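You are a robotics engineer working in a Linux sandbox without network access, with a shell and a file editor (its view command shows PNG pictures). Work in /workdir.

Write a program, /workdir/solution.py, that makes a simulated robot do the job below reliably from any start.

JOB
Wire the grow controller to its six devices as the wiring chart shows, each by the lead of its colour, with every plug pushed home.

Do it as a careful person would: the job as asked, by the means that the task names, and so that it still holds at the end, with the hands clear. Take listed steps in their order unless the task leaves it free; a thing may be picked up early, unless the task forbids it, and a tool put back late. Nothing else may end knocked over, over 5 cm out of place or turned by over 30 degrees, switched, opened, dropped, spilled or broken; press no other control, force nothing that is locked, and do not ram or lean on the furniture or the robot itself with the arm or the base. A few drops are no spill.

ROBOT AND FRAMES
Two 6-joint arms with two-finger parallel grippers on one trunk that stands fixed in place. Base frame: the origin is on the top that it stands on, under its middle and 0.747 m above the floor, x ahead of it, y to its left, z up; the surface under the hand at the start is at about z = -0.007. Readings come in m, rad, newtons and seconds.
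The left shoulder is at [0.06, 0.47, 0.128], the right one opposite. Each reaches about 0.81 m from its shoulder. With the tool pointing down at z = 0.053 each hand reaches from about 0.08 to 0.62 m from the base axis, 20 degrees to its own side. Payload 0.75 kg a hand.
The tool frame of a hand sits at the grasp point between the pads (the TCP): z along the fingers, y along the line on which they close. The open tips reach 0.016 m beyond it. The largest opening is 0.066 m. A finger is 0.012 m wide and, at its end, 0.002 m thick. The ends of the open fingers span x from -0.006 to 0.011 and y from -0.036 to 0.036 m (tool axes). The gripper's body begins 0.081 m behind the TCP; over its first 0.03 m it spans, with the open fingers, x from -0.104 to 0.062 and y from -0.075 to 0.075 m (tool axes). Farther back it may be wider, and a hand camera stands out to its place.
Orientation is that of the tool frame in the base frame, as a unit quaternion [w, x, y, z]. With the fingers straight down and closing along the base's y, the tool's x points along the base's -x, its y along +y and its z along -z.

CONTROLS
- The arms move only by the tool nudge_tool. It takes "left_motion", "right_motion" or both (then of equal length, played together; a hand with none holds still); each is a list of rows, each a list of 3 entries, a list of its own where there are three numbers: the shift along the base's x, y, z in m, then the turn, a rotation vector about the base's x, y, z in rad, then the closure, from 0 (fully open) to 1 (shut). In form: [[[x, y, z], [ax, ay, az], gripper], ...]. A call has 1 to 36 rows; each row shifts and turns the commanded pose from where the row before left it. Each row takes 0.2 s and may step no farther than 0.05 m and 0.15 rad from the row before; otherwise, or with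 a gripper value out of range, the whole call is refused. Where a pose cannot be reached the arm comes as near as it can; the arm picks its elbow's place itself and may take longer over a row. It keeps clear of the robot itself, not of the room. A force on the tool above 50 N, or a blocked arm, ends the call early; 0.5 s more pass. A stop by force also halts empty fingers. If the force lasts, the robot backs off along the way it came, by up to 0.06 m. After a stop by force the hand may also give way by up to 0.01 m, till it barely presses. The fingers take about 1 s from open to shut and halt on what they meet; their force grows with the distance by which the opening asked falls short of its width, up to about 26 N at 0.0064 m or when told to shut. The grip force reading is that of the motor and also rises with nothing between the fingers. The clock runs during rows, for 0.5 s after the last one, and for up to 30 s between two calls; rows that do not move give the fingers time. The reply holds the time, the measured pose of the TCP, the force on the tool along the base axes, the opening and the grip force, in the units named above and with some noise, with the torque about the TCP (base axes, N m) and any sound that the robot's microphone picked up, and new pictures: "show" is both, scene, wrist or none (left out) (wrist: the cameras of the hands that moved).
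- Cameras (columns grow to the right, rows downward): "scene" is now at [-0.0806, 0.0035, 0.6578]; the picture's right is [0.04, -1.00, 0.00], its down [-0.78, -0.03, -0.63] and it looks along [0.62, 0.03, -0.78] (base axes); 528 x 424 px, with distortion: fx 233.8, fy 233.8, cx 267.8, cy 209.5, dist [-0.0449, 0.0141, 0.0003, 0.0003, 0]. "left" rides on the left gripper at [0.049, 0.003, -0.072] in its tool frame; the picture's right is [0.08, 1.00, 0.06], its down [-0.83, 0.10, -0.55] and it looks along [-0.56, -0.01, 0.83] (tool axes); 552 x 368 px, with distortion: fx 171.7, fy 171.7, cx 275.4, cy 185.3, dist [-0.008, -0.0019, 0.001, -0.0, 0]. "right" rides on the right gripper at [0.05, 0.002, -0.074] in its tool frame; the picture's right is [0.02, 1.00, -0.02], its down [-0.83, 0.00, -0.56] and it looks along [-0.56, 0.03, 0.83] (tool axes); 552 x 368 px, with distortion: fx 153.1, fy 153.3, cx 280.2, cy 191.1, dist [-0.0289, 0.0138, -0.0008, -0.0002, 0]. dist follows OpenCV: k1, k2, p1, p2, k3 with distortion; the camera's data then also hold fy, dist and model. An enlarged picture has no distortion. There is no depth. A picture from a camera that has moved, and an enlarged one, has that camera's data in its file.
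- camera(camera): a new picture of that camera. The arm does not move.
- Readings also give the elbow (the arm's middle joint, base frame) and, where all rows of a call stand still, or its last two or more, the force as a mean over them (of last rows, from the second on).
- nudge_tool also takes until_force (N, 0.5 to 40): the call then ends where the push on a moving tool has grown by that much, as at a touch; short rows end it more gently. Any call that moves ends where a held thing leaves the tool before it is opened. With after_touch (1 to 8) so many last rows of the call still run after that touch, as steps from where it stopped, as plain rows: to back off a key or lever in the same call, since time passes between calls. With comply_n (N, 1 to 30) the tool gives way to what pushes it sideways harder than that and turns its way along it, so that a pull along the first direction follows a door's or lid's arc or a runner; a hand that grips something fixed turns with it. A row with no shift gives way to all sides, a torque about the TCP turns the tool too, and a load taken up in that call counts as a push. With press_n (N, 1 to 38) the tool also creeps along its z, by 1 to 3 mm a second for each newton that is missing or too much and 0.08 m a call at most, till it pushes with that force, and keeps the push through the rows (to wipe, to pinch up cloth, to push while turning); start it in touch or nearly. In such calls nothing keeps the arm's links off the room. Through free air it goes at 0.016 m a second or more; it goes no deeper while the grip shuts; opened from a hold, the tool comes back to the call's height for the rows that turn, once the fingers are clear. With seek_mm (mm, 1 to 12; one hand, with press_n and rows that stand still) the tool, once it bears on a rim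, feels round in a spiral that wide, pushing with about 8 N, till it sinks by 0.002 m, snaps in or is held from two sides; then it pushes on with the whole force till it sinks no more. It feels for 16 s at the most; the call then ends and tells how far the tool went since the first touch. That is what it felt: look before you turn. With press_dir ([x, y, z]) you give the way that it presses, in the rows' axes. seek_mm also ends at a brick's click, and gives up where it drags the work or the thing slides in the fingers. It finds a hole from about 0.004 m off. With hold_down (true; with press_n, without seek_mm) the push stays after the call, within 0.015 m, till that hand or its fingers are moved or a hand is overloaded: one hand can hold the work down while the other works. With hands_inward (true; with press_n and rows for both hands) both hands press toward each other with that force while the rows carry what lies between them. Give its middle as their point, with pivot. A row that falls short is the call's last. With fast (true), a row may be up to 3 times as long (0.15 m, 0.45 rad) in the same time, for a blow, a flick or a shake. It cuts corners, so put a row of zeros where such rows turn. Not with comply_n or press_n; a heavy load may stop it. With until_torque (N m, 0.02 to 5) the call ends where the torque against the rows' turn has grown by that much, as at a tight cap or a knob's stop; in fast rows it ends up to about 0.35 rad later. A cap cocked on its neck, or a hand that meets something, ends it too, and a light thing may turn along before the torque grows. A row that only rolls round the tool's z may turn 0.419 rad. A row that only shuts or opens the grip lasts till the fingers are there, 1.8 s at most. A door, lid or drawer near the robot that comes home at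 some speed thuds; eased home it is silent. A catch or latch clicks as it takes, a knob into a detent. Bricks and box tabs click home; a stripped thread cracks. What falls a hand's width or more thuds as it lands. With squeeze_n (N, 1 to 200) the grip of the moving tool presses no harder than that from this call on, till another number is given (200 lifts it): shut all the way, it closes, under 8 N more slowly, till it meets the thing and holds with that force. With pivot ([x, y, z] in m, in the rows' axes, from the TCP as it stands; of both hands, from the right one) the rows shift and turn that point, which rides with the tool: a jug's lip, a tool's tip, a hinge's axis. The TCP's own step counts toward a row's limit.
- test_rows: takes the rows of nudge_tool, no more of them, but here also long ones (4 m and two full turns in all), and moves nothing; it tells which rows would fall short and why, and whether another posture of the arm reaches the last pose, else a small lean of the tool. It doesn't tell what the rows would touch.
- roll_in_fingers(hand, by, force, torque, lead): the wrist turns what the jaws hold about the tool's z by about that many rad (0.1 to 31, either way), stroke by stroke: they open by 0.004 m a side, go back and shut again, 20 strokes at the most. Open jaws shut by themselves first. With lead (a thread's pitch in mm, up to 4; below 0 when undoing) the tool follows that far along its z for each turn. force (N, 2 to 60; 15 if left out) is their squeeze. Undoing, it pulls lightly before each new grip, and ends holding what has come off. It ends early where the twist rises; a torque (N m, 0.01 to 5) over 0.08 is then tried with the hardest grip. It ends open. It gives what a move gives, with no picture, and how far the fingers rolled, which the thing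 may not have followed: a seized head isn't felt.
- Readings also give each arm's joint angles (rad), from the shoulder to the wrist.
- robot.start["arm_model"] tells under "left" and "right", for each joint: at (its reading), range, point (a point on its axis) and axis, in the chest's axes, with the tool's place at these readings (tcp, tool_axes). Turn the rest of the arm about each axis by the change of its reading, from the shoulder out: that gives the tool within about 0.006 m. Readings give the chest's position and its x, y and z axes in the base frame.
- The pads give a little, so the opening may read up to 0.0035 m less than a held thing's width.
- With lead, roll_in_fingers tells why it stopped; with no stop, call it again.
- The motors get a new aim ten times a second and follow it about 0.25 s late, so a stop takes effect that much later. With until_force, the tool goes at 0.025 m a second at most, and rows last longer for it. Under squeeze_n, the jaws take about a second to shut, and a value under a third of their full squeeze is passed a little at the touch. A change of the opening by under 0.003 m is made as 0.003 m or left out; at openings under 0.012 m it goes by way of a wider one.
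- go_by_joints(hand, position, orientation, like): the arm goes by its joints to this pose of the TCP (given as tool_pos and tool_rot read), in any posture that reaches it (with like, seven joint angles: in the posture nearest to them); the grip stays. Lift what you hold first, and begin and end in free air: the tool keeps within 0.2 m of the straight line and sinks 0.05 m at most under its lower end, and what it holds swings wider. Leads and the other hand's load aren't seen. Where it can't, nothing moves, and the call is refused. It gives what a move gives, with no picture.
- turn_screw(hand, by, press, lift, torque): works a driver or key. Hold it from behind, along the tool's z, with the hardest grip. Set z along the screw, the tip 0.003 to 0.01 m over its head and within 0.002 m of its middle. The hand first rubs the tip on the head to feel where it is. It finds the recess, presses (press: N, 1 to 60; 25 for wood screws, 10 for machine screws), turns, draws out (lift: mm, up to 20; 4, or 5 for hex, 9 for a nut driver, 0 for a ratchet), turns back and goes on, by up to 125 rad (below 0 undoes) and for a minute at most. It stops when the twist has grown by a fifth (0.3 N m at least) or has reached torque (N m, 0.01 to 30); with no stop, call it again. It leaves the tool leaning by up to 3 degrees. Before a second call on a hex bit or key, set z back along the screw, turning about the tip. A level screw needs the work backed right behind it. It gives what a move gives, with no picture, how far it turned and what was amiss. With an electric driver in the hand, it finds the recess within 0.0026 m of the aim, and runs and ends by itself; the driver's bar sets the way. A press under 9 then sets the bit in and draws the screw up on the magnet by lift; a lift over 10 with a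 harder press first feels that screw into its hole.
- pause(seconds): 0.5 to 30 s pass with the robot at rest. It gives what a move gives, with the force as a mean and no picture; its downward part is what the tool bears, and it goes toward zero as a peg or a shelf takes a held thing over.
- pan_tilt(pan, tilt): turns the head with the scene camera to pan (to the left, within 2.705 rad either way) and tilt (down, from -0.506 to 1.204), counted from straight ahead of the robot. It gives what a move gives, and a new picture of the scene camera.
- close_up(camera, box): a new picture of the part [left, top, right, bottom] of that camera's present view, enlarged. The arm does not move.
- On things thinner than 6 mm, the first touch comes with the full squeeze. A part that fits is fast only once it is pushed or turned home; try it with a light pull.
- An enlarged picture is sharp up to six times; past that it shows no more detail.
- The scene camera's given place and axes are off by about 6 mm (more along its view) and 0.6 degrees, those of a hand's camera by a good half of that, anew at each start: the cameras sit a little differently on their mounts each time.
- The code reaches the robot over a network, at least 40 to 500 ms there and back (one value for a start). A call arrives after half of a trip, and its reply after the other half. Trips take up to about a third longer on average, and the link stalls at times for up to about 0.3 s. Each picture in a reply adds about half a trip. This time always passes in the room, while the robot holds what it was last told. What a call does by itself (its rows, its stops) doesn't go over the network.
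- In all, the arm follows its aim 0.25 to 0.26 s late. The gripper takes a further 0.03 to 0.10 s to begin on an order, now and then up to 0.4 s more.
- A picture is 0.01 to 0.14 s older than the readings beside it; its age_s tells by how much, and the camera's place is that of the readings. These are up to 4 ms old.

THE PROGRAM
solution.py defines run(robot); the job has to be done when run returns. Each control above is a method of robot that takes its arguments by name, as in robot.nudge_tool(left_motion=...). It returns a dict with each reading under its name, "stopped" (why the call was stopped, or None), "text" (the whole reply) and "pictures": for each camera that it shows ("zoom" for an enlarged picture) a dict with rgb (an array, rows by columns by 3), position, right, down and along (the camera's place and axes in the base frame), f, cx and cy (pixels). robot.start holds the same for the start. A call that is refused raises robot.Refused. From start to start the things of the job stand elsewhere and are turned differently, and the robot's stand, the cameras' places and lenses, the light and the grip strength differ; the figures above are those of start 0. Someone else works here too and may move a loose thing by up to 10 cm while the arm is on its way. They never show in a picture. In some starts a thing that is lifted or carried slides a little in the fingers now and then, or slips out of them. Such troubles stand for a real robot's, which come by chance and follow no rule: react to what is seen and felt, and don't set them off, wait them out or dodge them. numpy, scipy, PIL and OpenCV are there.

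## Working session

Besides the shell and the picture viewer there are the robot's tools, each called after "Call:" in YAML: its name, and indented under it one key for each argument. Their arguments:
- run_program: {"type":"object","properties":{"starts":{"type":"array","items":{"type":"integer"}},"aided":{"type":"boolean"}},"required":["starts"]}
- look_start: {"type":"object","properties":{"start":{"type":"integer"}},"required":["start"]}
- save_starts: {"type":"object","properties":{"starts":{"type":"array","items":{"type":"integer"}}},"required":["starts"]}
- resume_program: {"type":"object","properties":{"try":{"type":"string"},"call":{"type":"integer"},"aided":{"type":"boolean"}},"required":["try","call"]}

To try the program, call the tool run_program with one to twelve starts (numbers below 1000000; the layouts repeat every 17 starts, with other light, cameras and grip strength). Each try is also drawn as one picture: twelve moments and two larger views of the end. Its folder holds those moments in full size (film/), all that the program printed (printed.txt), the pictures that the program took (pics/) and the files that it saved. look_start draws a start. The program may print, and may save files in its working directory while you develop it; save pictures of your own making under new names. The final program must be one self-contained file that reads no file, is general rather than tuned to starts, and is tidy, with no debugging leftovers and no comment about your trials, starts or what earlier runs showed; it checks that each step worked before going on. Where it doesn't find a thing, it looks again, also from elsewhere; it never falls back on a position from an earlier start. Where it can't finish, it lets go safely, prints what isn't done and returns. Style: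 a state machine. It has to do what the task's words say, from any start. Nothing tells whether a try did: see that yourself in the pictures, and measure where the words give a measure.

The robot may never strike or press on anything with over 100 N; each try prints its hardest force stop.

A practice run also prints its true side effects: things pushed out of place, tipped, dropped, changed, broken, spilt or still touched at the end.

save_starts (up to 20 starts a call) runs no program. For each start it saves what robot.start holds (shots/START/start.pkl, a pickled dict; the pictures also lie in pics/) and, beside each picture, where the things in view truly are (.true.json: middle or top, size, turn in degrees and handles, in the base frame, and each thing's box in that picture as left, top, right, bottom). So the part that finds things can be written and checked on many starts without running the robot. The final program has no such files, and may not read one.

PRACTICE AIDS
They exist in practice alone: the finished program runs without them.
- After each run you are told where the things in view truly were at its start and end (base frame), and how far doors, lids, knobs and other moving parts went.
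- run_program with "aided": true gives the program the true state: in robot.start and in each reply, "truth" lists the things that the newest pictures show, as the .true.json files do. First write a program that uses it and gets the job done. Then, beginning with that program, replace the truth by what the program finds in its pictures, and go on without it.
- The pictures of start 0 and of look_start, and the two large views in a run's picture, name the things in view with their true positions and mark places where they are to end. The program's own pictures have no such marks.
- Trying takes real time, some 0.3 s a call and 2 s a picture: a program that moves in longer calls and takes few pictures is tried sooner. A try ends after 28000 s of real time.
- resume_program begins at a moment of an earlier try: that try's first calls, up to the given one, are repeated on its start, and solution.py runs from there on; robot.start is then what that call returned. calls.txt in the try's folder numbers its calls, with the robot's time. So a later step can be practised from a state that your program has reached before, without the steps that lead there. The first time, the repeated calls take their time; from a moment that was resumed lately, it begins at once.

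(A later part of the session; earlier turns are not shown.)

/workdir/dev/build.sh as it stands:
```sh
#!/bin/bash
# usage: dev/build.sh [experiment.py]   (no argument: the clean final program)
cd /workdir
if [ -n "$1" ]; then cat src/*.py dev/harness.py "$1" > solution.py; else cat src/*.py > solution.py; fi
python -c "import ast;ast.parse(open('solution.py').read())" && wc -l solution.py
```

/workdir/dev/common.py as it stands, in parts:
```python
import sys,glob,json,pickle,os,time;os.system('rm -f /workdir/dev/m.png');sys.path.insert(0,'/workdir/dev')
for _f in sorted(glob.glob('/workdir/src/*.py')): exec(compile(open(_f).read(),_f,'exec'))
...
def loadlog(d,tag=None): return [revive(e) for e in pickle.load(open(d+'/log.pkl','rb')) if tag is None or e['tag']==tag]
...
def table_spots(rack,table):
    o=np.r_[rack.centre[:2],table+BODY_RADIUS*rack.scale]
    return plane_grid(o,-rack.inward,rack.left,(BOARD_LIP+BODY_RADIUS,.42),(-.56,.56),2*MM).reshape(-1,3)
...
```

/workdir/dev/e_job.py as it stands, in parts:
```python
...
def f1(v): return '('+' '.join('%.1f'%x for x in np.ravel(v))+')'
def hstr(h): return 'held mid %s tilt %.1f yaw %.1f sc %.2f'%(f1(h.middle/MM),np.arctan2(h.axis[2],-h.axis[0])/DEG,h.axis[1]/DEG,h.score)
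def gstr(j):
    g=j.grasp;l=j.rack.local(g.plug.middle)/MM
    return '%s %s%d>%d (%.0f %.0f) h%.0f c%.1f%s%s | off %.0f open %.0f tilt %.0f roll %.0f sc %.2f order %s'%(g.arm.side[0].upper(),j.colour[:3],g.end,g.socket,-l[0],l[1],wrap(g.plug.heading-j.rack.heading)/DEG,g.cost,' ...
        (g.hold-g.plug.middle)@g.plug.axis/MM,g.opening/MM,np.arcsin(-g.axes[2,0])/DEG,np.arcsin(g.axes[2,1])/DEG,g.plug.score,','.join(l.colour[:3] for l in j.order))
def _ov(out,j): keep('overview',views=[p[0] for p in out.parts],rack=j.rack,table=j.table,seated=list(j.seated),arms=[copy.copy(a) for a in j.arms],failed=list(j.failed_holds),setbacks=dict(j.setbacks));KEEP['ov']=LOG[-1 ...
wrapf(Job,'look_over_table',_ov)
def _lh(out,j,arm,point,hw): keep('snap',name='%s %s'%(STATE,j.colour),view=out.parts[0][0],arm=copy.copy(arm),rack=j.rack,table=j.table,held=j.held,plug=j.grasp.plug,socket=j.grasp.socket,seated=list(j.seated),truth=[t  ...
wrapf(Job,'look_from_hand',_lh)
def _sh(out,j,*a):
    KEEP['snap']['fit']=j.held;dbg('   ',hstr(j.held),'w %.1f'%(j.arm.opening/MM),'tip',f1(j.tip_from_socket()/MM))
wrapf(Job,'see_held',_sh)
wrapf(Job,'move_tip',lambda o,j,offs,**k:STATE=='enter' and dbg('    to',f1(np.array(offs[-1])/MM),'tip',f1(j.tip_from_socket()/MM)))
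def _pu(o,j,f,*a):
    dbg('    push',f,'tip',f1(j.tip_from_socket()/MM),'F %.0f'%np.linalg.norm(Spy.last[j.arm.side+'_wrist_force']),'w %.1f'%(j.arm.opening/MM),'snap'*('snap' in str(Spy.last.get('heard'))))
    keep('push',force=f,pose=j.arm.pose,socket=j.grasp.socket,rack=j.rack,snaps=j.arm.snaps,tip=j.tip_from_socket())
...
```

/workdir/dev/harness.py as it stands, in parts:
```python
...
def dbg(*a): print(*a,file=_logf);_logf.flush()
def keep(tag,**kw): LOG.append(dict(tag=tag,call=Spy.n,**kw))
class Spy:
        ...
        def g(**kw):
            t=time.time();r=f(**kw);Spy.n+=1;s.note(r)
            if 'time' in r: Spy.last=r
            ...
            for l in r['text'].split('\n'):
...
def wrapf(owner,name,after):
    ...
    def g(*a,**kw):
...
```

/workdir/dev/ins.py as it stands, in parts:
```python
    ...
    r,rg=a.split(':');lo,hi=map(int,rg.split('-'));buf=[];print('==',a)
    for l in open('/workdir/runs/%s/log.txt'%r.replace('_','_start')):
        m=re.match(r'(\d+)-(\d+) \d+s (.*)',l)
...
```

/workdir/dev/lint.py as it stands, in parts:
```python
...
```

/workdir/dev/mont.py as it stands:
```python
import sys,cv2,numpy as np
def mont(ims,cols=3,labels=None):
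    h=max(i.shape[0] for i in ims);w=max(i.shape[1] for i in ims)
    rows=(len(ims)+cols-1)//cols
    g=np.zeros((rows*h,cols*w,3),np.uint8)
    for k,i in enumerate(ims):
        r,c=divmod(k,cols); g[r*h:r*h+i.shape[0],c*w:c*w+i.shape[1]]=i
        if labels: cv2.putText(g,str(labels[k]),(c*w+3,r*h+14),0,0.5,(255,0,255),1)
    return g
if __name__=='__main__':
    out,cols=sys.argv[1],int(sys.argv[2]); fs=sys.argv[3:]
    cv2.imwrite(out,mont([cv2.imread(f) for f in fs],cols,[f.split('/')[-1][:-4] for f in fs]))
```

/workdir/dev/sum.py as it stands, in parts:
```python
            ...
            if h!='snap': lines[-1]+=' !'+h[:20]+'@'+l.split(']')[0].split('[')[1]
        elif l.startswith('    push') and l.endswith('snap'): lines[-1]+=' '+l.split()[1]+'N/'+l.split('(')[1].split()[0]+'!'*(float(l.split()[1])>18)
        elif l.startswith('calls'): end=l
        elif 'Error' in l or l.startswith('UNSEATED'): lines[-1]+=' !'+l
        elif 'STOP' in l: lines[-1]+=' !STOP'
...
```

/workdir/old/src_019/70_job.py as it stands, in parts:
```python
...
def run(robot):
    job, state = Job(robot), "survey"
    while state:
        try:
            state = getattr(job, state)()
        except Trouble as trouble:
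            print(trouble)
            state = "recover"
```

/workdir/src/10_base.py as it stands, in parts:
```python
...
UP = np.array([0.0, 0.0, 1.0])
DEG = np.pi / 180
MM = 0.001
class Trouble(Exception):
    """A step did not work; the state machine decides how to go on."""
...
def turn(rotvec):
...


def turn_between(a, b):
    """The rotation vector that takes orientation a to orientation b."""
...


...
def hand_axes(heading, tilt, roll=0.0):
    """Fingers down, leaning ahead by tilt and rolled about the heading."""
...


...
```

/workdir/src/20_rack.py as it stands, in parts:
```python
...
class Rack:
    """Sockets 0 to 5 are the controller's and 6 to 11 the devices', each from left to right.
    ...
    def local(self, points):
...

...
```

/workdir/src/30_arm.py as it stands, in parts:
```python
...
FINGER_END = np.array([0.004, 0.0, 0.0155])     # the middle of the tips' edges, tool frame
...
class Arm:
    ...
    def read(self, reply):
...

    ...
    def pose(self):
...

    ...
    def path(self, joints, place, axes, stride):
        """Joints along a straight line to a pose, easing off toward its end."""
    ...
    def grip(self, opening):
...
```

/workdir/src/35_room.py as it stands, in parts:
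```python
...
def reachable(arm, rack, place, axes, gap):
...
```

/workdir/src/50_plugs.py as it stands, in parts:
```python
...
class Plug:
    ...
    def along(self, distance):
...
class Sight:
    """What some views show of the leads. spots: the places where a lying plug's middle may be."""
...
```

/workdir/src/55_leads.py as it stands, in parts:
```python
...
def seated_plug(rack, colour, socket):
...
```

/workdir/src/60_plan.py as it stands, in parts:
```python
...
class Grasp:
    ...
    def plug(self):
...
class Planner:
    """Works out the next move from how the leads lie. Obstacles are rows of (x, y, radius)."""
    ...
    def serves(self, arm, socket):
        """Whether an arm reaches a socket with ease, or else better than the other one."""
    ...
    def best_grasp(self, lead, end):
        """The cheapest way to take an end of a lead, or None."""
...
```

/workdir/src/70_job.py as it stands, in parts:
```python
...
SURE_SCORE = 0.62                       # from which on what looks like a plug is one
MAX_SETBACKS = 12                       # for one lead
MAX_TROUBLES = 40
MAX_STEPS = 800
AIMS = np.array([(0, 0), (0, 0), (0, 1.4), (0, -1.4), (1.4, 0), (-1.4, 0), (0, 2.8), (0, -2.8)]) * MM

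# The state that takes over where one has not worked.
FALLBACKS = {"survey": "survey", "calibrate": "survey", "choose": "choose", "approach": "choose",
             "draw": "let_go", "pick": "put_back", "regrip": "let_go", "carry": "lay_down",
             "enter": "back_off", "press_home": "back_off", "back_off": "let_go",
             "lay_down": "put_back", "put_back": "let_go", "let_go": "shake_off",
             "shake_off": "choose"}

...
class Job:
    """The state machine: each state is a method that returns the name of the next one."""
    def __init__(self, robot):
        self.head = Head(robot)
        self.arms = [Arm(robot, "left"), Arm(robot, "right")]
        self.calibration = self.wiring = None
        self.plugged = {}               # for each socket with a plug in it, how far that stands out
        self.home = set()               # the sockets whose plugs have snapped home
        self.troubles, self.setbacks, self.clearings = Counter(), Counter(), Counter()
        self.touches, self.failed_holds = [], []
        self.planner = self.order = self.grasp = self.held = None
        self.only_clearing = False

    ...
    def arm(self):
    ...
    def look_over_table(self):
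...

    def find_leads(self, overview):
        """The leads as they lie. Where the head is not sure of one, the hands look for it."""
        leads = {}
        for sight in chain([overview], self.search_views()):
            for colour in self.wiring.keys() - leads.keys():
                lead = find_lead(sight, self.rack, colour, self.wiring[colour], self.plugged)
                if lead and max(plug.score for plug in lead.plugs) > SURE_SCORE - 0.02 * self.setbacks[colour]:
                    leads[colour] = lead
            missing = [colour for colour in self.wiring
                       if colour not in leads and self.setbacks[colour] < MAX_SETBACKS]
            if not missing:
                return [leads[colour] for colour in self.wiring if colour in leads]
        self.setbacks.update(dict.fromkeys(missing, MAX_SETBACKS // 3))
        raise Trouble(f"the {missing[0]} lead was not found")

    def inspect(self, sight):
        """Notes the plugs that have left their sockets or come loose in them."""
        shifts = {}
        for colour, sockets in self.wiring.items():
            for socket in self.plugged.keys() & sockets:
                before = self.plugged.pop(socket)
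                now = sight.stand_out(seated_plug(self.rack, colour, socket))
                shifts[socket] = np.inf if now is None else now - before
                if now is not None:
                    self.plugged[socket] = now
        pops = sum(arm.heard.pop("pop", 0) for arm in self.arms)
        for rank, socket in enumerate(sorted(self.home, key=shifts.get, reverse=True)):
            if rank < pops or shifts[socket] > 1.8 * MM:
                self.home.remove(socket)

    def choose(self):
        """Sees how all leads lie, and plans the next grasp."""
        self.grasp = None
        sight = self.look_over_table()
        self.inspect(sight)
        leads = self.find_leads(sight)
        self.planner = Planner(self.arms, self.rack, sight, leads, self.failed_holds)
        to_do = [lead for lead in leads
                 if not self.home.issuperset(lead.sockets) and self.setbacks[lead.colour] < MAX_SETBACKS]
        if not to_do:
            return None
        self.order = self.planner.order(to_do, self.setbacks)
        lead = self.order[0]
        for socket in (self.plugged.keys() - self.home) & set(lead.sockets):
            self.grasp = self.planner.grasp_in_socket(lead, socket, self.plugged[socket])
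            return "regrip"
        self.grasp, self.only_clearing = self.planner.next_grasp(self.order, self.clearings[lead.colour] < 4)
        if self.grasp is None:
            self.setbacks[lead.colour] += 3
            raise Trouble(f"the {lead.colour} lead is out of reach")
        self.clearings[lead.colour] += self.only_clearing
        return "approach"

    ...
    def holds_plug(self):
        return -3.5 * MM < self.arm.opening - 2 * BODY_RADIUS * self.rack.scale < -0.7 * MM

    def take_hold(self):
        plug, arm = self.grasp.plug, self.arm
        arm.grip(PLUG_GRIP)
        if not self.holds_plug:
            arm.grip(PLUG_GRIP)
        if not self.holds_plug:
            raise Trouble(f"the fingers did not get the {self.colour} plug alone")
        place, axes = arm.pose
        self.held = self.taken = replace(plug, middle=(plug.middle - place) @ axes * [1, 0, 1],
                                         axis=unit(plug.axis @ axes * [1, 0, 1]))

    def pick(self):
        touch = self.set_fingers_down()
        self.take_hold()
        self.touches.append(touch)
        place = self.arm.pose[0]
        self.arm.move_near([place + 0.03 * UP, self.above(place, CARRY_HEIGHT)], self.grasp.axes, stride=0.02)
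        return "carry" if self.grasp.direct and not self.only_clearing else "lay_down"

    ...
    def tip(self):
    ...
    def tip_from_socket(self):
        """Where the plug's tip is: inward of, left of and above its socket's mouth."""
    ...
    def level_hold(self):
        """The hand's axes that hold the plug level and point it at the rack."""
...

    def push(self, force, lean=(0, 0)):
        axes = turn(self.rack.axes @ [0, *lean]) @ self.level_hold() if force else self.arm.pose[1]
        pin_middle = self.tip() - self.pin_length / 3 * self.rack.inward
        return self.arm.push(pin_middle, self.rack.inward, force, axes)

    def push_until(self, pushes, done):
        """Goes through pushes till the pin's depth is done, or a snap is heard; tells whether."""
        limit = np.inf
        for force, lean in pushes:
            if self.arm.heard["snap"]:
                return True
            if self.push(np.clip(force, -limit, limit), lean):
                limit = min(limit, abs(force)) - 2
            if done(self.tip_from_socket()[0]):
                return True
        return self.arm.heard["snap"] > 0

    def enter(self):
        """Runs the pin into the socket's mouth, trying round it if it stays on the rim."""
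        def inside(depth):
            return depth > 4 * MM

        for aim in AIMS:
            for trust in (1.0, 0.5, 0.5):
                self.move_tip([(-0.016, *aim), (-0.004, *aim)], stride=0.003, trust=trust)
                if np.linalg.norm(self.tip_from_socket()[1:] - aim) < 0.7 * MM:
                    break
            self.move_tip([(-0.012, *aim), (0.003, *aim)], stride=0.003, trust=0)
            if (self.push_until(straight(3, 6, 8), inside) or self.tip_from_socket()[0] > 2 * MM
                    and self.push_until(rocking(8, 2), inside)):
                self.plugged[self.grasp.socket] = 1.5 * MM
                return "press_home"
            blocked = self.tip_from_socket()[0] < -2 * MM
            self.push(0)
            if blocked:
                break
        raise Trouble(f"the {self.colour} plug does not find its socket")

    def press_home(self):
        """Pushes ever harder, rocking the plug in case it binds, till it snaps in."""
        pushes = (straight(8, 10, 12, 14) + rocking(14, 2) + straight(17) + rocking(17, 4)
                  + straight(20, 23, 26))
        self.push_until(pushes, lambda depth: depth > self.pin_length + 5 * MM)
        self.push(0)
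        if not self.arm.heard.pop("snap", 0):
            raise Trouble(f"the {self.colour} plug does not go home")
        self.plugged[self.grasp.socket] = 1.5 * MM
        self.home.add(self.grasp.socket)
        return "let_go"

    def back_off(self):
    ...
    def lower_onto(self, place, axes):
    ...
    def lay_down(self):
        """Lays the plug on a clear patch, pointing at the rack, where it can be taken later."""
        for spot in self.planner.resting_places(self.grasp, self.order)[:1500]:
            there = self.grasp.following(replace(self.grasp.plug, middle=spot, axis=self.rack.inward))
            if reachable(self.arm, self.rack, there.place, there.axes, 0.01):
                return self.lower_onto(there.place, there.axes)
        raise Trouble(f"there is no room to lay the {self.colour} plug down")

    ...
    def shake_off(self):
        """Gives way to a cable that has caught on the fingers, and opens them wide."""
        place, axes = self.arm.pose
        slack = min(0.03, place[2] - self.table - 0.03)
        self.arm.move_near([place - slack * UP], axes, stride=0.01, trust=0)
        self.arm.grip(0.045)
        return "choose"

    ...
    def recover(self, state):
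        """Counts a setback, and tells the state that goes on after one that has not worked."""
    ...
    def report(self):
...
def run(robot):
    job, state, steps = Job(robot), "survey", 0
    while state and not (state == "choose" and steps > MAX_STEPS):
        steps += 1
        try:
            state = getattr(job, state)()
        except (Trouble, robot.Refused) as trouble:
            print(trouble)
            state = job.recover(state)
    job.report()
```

```bash
cd /workdir && cat > dev/ed.py <<'E'
def sub(f,a,b,n=1):
    f='/workdir/'+(f if '/' in f else 'src/'+f);s=open(f).read();assert s.count(a)>=1,(f,a);open(f,'w').write(s.replace(a,b,n))
def between(f,a,b,new):
    f='/workdir/'+(f if '/' in f else 'src/'+f);s=open(f).read();i=s.index(a);j=s.index(b,i) if b else len(s);open(f,'w').write(s[:i]+new+s[j:])
E
python - <<'E'
import sys;sys.path.insert(0,'/workdir/dev')
from ed import *
J='70_job.py'
sub(J,'''MAX_TROUBLES = 40
MAX_STEPS = 800
''','''MAX_REPEATS = 4                         # of a search, or of a step that has no alternative
MAX_ROUNDS = 80                         # of looking and grasping
''')
sub(J,'"approach": "choose"','"approach": "let_go"')
sub(J,'"shake_off": "choose"','"shake_off": "let_go"')
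sub(J,'''        self.troubles, self.setbacks, self.clearings = Counter(), Counter(), Counter()
''','''        self.troubles, self.rounds = Counter(), 0
        self.setbacks, self.clearings, self.searches = Counter(), Counter(), Counter()
''')
sub(J,'self.grasp = self.held = None','self.grasp = None\n        self.taken = self.held = None   # the plug in the tool frame: as gripped, and as last seen')
between(J,'                if lead and max(plug.score','    def inspect','''                needed = SURE_SCORE - 0.04 * self.searches[colour]
                if lead and max(plug.score for plug in lead.plugs) > needed:
                    leads[colour] = lead
            missing = [colour for colour in self.wiring
                       if colour not in leads and self.searches[colour] < MAX_REPEATS]
            if not missing:
                break
        self.searches.update(missing)
        return [leads[colour] for colour in self.wiring if colour in leads], missing

''')
sub(J,'''"""The leads as they lie. Where the head is not sure of one, the hands look for it."""''','''"""The leads as they lie, and the colours still sought. The hands look where the head fails."""''')
sub(J,'''        self.grasp = None
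        sight = self.look_over_table()
        self.inspect(sight)
        leads = self.find_leads(sight)''','''        self.grasp, self.rounds = None, self.rounds + 1
        if self.rounds > MAX_ROUNDS:
            return None
        sight = self.look_over_table()
        self.inspect(sight)
        leads, missing = self.find_leads(sight)''')
sub(J,'''        if not to_do:
            return None''','''        if not to_do:
            return "choose" if missing else None''')
sub(J,'''        self.arm.grip(0.045)
        return "choose"''','''        self.arm.grip(0.04)
        return "let_go"''')
sub(J,'''        if self.grasp is None:
            return FALLBACKS[state] if self.troubles[state] < MAX_TROUBLES // 8 else None
''','''        if state in ("survey", "calibrate", "let_go") and self.troubles[state] > MAX_REPEATS:
            return None
        if self.grasp is None:
            return FALLBACKS[state]
''')
sub(J,'''    job, state, steps = Job(robot), "survey", 0
    while state and not (state == "choose" and steps > MAX_STEPS):
        steps += 1
''','''    job, state = Job(robot), "survey"
    while state:
''')
sub(J,'< -0.7 * MM\n\n    def take_hold','< 0\n\n    def take_hold')
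between(J,'    def push(self, force','    def push_until','''    def push(self, force, lean=None):
        """Pushes the plug along its socket, leaning it so in pitch and yaw, or else as it stands."""
        axes = self.arm.pose[1] if lean is None else turn(self.rack.axes @ [0, *lean]) @ self.level_hold()
        on_pin = self.tip() - self.pin_length / 3 * self.rack.inward
        return self.arm.push(on_pin, self.rack.inward, force, axes)

''')
sub(J,'''        self.push(0)
        if not self.arm.heard.pop("snap", 0):
            raise Trouble(f"the {self.colour} plug does not go home")
''','''        if not self.arm.heard.pop("snap", 0):
            self.push(0)
            raise Trouble(f"the {self.colour} plug does not go home")
        self.push(13)
        self.push(0)
''')
sub(J,'''            if reachable(self.arm, self.rack, there.place, there.axes, 0.01):
                return self.lower_onto(there.place, there.axes)''','''            if reachable(self.arm, self.rack, there.place, there.axes, 0.01):
                sunk = max(there.axes[2] @ (self.taken.middle - self.held.middle), 0)
                return self.lower_onto(there.place + sunk * UP, there.axes)''')
sub(J,'''        place, axes = arm.pose
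        self.held = self.taken =''','''        arm.heard.pop("snap", 0)
        place, axes = arm.pose
        self.held = self.taken =''')
E='dev/e_job.py'
sub(E,'seated=list(j.seated),arms','seated=list(j.plugged),home=list(j.home),arms')
sub(E,'''def _lh(out,j,arm,point,hw): keep''','''def _lh(out,j,arm,point,hw,*a):
    if j.grasp is None: dbg('SEARCH',arm.side,Spy.n);keep('search',view=out.parts[0][0]);return
    keep''')
sub(E,'seated=list(j.seated),truth','seated=list(j.plugged),taken=j.taken,truth')
between(E,'def _sh(','wrapf(Job,\'move_tip\'','''_see=Job.see_held;_fp=fit_plug
def _sh(j):
    global fit_plug
    fits=[]
    def fit_plug(*a): fits.append(_fp(*a));return fits[-1]
    try: return _see(j)
    finally:
        fit_plug=_fp
        if fits: KEEP['snap']['fit']=j.held;dbg('   ',hstr(j.held),'near %.2f far %.2f d%.1f'%(fits[0].score,fits[-1].score,np.linalg.norm(fits[0].middle-fits[-1].middle)/MM),'w %.1f'%(j.arm.opening/MM),'tip',f1(j.tip_from_socket()/MM))
Job.see_held=_sh
''')
between(E,'def _pu(',None,'''_push=Job.push
def _pu(j,f,lean=None):
    slack=(j.grasp.socket+int(j.head.view.f))%2 and isinstance(lean,tuple) and 0<f<=14 and AB
    out=_push(j,f,None if slack else lean)
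    a=turn_between(j.level_hold(),j.arm.pose[1])@j.rack.axes/DEG
    dbg('    push','%.0f'%f,'tip',f1(j.tip_from_socket()/MM),'F %.0f'%np.linalg.norm(Spy.last[j.arm.side+'_wrist_force']),'w %.1f'%(j.arm.opening/MM),'ang',f1(a[1:]),'slack' if slack else 'rock' if isinstance(lean,np.ndarray) else '','snap'*('snap' in str(Spy.last.get('heard'))))
    keep('push',force=f,pose=j.arm.pose,socket=j.grasp.socket,rack=j.rack,tip=j.tip_from_socket());return out
Job.push=_pu
AB=True
import copy
def main(robot):
    global STATE
    job,STATE=Job(robot),'survey';troubles=steps=0
    while STATE:
        was=STATE;n=Spy.n;before=set(job.home)
        try: STATE=getattr(job,STATE)();x=''
        except (Trouble,robot.Refused) as t: STATE=job.recover(STATE);x='TROUBLE %s'%str(t)[:150];troubles+=1
        if was=='choose':
            if job.planner: KEEP['ov'].update(leads=job.planner.leads,grasp=job.grasp and replace(job.grasp,arm=None))
            if before-job.home: dbg('UNSEATED',before-job.home)
        if STATE in('approach','regrip'): x=gstr(job)
        if was=='approach' and not x: KEEP['snap']['found']=job.grasp.plug;x='moved %s sc %.2f'%(f1((job.grasp.plug.middle-KEEP['snap']['plug'].middle)@job.rack.axes/MM),job.grasp.plug.score)
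        if was in('pick','draw'): x+=' w%.1f'%(job.arm.opening/MM-14*job.rack.scale*(was=='pick'))
        if was=='pick' and job.held: x+=' touch %.1f table %.1f '%(job.touches[-1]/MM,job.table/MM)+hstr(job.held)
        if was=='lay_down' and not x: x=f1(job.rack.local(job.arm.pose[0])[:2]/MM*[-1,1]);KEEP['ov']['rest']=job.arm.pose[0]
        dbg('%d-%d %.0fs %s>%s'%(n+1,Spy.n,Spy.last['time'],was,STATE),x)
        steps+=1
        if STATE in('approach','regrip') and (troubles>=14 or Spy.n>900) or steps>500: break
    job.report();print('home',len(job.home),'troubles',troubles,'calls',Spy.n);dbg('HOME',len(job.home),'out',{k:round(v/MM,1) for k,v in sorted(job.plugged.items())})
''')
sub(E,"' CLEAR'*j.only_clearing,","' CLEAR'*j.only_clearing+' VIA'*(g.draw is None and not g.direct),")
S='dev/sum.py'
sub(S,"        elif l.startswith('calls'): end=l","        elif l.startswith('    push') and 'rock' in l: lines[-1]+='~'\n        elif l.startswith('calls'): end+=l\n        elif l.startswith('HOME'): end=l.split(' out')[0]+' '")
sub(S,"l.startswith('UNSEATED')","l.startswith(('UNSEATED','SEARCH'))")
sub(S,"+'!'*(float(l.split()[1])>18)","+'!'*(float(l.split()[1])>14 or 'rock' in l)")
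sub('dev/ins.py',"""x=re.match(r'push (\\S+) tip (\\(.*\\)) F (\\d+)',b);o+=' %sN%s%s'%x.groups()+""","""x=re.match(r'push (\\S+) tip (\\(.*?\\)) F (\\d+).*ang \\((.*)\\)',b);o+=' '+'~'*('rock' in b)+'s'*('slack' in b)+'%sN%s%s[%s]'%x.groups()+""")
E
dev/build.sh; python dev/lint.py; cat > dev/t_plan.py <<'E'
from common import *
# re-plan on logged overviews: t_plan.py 019_43 ...
for d in sys.argv[1:]:
    for e in loadlog('/workdir/runs/'+d.replace('_','_start'),'overview'):
        if not e.get('grasp'): continue
        rack=Rack(e['rack'].shape);S=Sight(e['views'],table_spots(rack,e['table']),rack.scale);t=time.time()
        P=Planner(e['arms'],rack,S,e['leads'],[]);o=e['grasp']
        lead=[l for l in e['leads'] if l.colour==o.lead.colour][0];g=P.best_grasp(lead,o.end)
        f=lambda g:'c%.1f %s tilt%.0f roll%.0f off%.0f'%(g.cost,'DRAW'*(g.draw is not None),np.arcsin(-g.axes[2,0])/DEG,np.arcsin(g.axes[2,1])/DEG,(g.hold-g.plug.middle)@g.plug.axis/MM)
        if g is None or f(o)!=f(g) or not g.direct: print(d,e['call'],lead.colour,o.socket,'old',f(o),'| new',g and(g.arm.side,f(g),g.direct),'%.1fs'%(time.time()-t))
E
python dev/t_plan.py 019_43 019_41 019_44 019_45 019_40
```

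```text
1805 solution.py
undefined set() | self.? set() | unused {'back_off', 'enter', 'survey', 'put_back', 'carry', 'approach', 'let_go', 'calibrate', 'press_home', 'choose', 'regrip', 'shake_off', 'pick', 'lay_down'} | long 1
019_43 52 red 6 old c0.3  tilt30 roll0 off-1 | new ('left', 'c0.1  tilt20 roll0 off-1', np.True_) 0.0s
019_43 83 red 1 old c4.3 DRAW tilt10 roll0 off-96 | new ('left', 'c0.1  tilt20 roll0 off-1', np.True_) 0.0s
019_43 176 blue 0 old c2.6  tilt20 roll0 off4 | new ('left', 'c0.6  tilt20 roll0 off4', np.True_) 0.0s
019_43 294 yellow 8 old c3.6 DRAW tilt10 roll0 off-47 | new ('left', 'c3.5 DRAW tilt20 roll0 off-47', False) 0.0s
019_43 363 black 5 old c3.0  tilt30 roll0 off-6 | new ('right', 'c2.8  tilt20 roll0 off-6', np.True_) 0.1s
019_43 407 green 11 old c0.3  tilt30 roll0 off-1 | new ('right', 'c0.1  tilt20 roll0 off-1', np.True_) 0.0s
019_41 142 blue 7 old c1.9  tilt30 roll0 off-6 | new ('left', 'c0.3  tilt30 roll0 off-1', np.True_) 0.0s
019_41 146 blue 7 old c3.6  tilt30 roll0 off-1 | new ('left', 'c0.3  tilt30 roll0 off-1', np.True_) 0.0s
019_41 150 blue 7 old c5.3  tilt30 roll0 off-6 | new ('left', 'c0.3  tilt30 roll0 off-1', np.True_) 0.0s
019_41 207 white 10 old c4.8 DRAW tilt10 roll0 off-123 | new ('right', 'c0.1  tilt20 roll0 off-1', np.True_) 0.0s
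019_41 336 black 5 old c5.5 DRAW tilt10 roll0 off-156 | new ('right', 'c9.4 DRAW tilt20 roll0 off-156', False) 0.2s
019_41 349 black 5 old c3.1 DRAW tilt10 roll0 off-25 | new ('right', 'c3.1 DRAW tilt20 roll0 off-25', False) 0.1s
019_41 362 black 5 old c3.1 DRAW tilt10 roll0 off-27 | new ('right', 'c3.1 DRAW tilt20 roll0 off-27', False) 0.1s
019_41 374 blue 7 old c2.1  tilt20 roll0 off-1 | new ('right', 'c2.1  tilt20 roll0 off-1', False) 0.2s
019_41 389 blue 7 old c0.3  tilt10 roll0 off-1 | new ('left', 'c0.4  tilt15 roll0 off-1', np.True_) 0.1s
019_41 393 blue 7 old c1.8  tilt10 roll0 off4 | new ('left', 'c0.4  tilt15 roll0 off-1', np.True_) 0.1s
019_41 412 black 5 old c0.3  tilt20 roll0 off-1 | new ('right', 'c0.1  tilt20 roll0 off-1', np.True_) 0.1s
019_41 468 blue 7 old c1.9  tilt10 roll0 off-6 | new ('right', 'c2.1  tilt20 roll0 off-1', False) 0.2s
019_41 472 blue 7 old c3.5  tilt10 roll0 off-1 | new ('right', 'c2.1  tilt20 roll0 off-1', False) 0.2s
019_44 70 green 11 old c1.5  tilt20 roll0 off-6 | new ('right', 'c0.1  tilt20 roll0 off-1', np.True_) 0.1s
019_44 85 blue 0 old c1.5  tilt20 roll0 off-6 | new ('left', 'c0.1  tilt20 roll0 off-1', np.True_) 0.0s
019_44 89 black 5 old c0.3  tilt30 roll0 off-1 | new ('right', 'c0.1  tilt20 roll0 off-1', np.True_) 0.0s
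019_44 116 black 9 old c4.3 DRAW tilt10 roll0 off-93 | new ('right', 'c0.3  tilt30 roll0 off-1', np.True_) 0.1s
019_44 129 black 9 old c2.3  tilt30 roll0 off-1 | new ('left', 'c2.3  tilt30 roll0 off-1', False) 0.2s
019_44 133 black 9 old c3.4 DRAW tilt-0 roll0 off-27 | new ('left', 'c2.3  tilt30 roll0 off-1', False) 0.1s
019_44 146 black 9 old c0.9  tilt-0 roll0 off-1 | new ('left', 'c2.1  tilt20 roll0 off-1', False) 0.2s
019_44 211 green 11 old c2.7  tilt20 roll0 off-6 | new ('right', 'c2.3  tilt20 roll0 off-6', np.True_) 0.1s
019_44 282 green 4 old c10.9  tilt-0 roll24 off-1 | new ('right', 'c9.2 DRAW tilt20 roll0 off-119', False) 0.3s
019_44 294 green 4 old c11.7  tilt-0 roll24 off-6 | new ('right', 'c5.2 DRAW tilt20 roll0 off-138', False) 0.3s
019_44 306 green 4 old c14.3  tilt-0 roll24 off-1 | new ('right', 'c9.2 DRAW tilt20 roll0 off-119', False) 0.4s
019_44 318 green 4 old c15.6  tilt-0 roll24 off-6 | new ('right', 'c9.2 DRAW tilt20 roll0 off-119', False) 0.3s
019_45 82 green 4 old c4.5 DRAW tilt10 roll0 off-105 | new ('right', 'c2.8  tilt-0 roll-12 off-1', np.False_) 0.1s
019_45 94 green 4 old c5.0 DRAW tilt-0 roll0 off-85 | new ('right', 'c2.8  tilt-0 roll-12 off-1', np.False_) 0.1s
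019_45 167 green 4 old c3.3 DRAW tilt10 roll0 off37 | new ('right', 'c3.1 DRAW tilt20 roll0 off44', False) 0.1s
019_40 69 red 1 old c4.3  tilt-0 roll0 off-1 | new ('left', 'c3.8  tilt20 roll0 off-1', np.True_) 0.0s
019_40 173 red 1 old c0.6  tilt30 roll0 off4 | new ('left', 'c0.4  tilt20 roll0 off4', np.True_) 0.0s
019_40 347 green 11 old c0.3  tilt30 roll0 off-1 | new ('right', 'c0.1  tilt20 roll0 off-1', np.True_) 0.1s
019_40 378 green 4 old c0.3  tilt30 roll0 off-1 | new ('right', 'c0.1  tilt20 roll0 off-1', np.True_) 0.0s
019_40 477 black 9 old c4.4  tilt-0 roll-24 off-6 | new ('right', 'c0.3  tilt30 roll0 off-1', np.True_) 0.1s
019_40 523 white 10 old c4.1  tilt20 roll0 off4 | new ('right', 'c3.8  tilt20 roll0 off-1', np.True_) 0.1s
019_40 542 white 10 old c0.3  tilt30 roll0 off-1 | new ('right', 'c0.1  tilt20 roll0 off-1', np.True_) 0.0s
019_40 585 white 3 old c3.6  tilt20 roll0 off-6 | new ('left', 'c1.6  tilt20 roll0 off-6', np.True_) 0.0s
019_40 589 white 3 old c4.1 DRAW tilt10 roll0 off-86 | new ('left', 'c1.6  tilt20 roll0 off-6', np.True_) 0.0s
```

```bash
cd /workdir && python - <<'E'
import sys;sys.path.insert(0,'/workdir/dev')
from ed import *
sub('70_job.py','''        self.touches.append(touch)
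''','''        self.touches.append(touch)
        self.setbacks[self.colour] += not (self.grasp.direct or self.only_clearing)
''')
from common import *
for d in sorted(glob.glob('/workdir/runs/013_start*'))+['/workdir/runs/019_start%d'%s for s in(41,43,44)]:
    if '013' in d: cal=loadlog(d,'cal')[0]['cal'];rack=Rack(cal.rack.shape);arms=cal.eyes[1:]
    else: e=loadlog(d,'overview')[0];rack=Rack(e['rack'].shape);arms=e['arms']
    P=object.__new__(Planner);P.arms,P.rack=arms,rack;o=[]
    for s in (6,7,8,0,1,2,3,4,5,9,10,11):
        t=''
        for a in arms:
            if P.serves(a,s):
                t+=a.side[0].upper()
                for tilt in(15,20,30):
                    ax=hand_axes(rack.heading,tilt*DEG);c=abs(ax[2,0])*.005;pl=seated_plug(rack,'red',s).along(-.001)+ax@((.007*rack.scale-c)/-ax[2,2]*UP-FINGER_END)
                    t+='+' if reachable(a,rack,pl,ax,MM) else '-'
        o.append('%d:%s'%(s,t))
    print(d[-7:],' '.join(o))
E
dev/build.sh dev/e_job.py
```

```text
start18 6:L+++ 7:L+++ 8:L+++ 0:L+++ 1:L+++ 2:L+++R+++ 3:L+++R+++ 4:L+++R+++ 5:L+++R+++ 9:R+++ 10:R-++ 11:R+++
start19 6:L+++ 7:L+++ 8:L+++ 0:L+++ 1:L+++ 2:L+++R+++ 3:L+++R+++ 4:L+++R+++ 5:R+++ 9:R+++ 10:R+++ 11:R+++
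start20 6:L+++ 7:L-++ 8:L+++ 0:L+++R+++ 1:L+++R+++ 2:R+++ 3:R+++ 4:R+++ 5:R+++ 9:R+++ 10:R+++ 11:R+++
start21 6:L+++ 7:L-++ 8:L+++ 0:L+++ 1:L+++R+++ 2:L+++R+++ 3:L+++R+++ 4:L+++R+++ 5:L+++R+++ 9:R+++ 10:R-++ 11:R+++
start22 6:L+++ 7:L+++ 8:L+++ 0:L+++R+++ 1:R+++ 2:R+++ 3:R+++ 4:R+++ 5:R+++ 9:R+++ 10:R+++ 11:R+++
start23 6:L+++ 7:L+++ 8:L+++ 0:L+++R+++ 1:L+++R+++ 2:L+++R+++ 3:L+++R+++ 4:L+++R+++ 5:R+++ 9:R+++ 10:R+++ 11:R+++
start25 6:L+++ 7:L+++ 8:L+++ 0:L+++ 1:L+++ 2:L+++ 3:L+++R+++ 4:L+++R+++ 5:R+++ 9:R+++ 10:R+++ 11:R+++
start28 6:L+++ 7:L+++ 8:L+++ 0:L+++ 1:L+++ 2:L+++ 3:L+++R+++ 4:L+++R+++ 5:L+++R+++ 9:R+++ 10:R+++ 11:R+++
start29 6:L+++ 7:L+++ 8:L+++ 0:L+++R+++ 1:R+++ 2:R+++ 3:R+++ 4:R+++ 5:R+++ 9:R+++ 10:R+++ 11:R+++
start30 6:L+++ 7:L+++ 8:L+++ 0:L+++ 1:L+++ 2:L+++R+++ 3:L+++R+++ 4:L+++R+++ 5:L+++R+++ 9:R+++ 10:R+++ 11:R+++
start31 6:L+++ 7:L+++ 8:L+++ 0:L+++ 1:L+++ 2:L+++ 3:L+++R+++ 4:L+++R+++ 5:L+++R+++ 9:R+++ 10:R+++ 11:R+++
start32 6:L+++ 7:L+++ 8:L+++ 0:L+++R+++ 1:L+++R+++ 2:L+++R+++ 3:R+++ 4:R+++ 5:R+++ 9:R+++ 10:R+++ 11:R+++
start41 6:L+++ 7:L+++ 8:L+++ 0:L+++R+++ 1:L+++R+++ 2:L+++R+++ 3:R+++ 4:R+++ 5:R+++ 9:R+++ 10:R+++ 11:R+++
start43 6:L+++ 7:L+++ 8:L+++ 0:L+++R+++ 1:L+++R+++ 2:L+++R+++ 3:R+++ 4:R+++ 5:R+++ 9:R+++ 10:R+++ 11:R+++
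start44 6:L+++ 7:L+++ 8:L+++ 0:L+++R+++ 1:L+++R+++ 2:L+++R+++ 3:L+++R+++ 4:R+++ 5:R+++ 9:R+++ 10:R+++ 11:R+++
1921 solution.py
```

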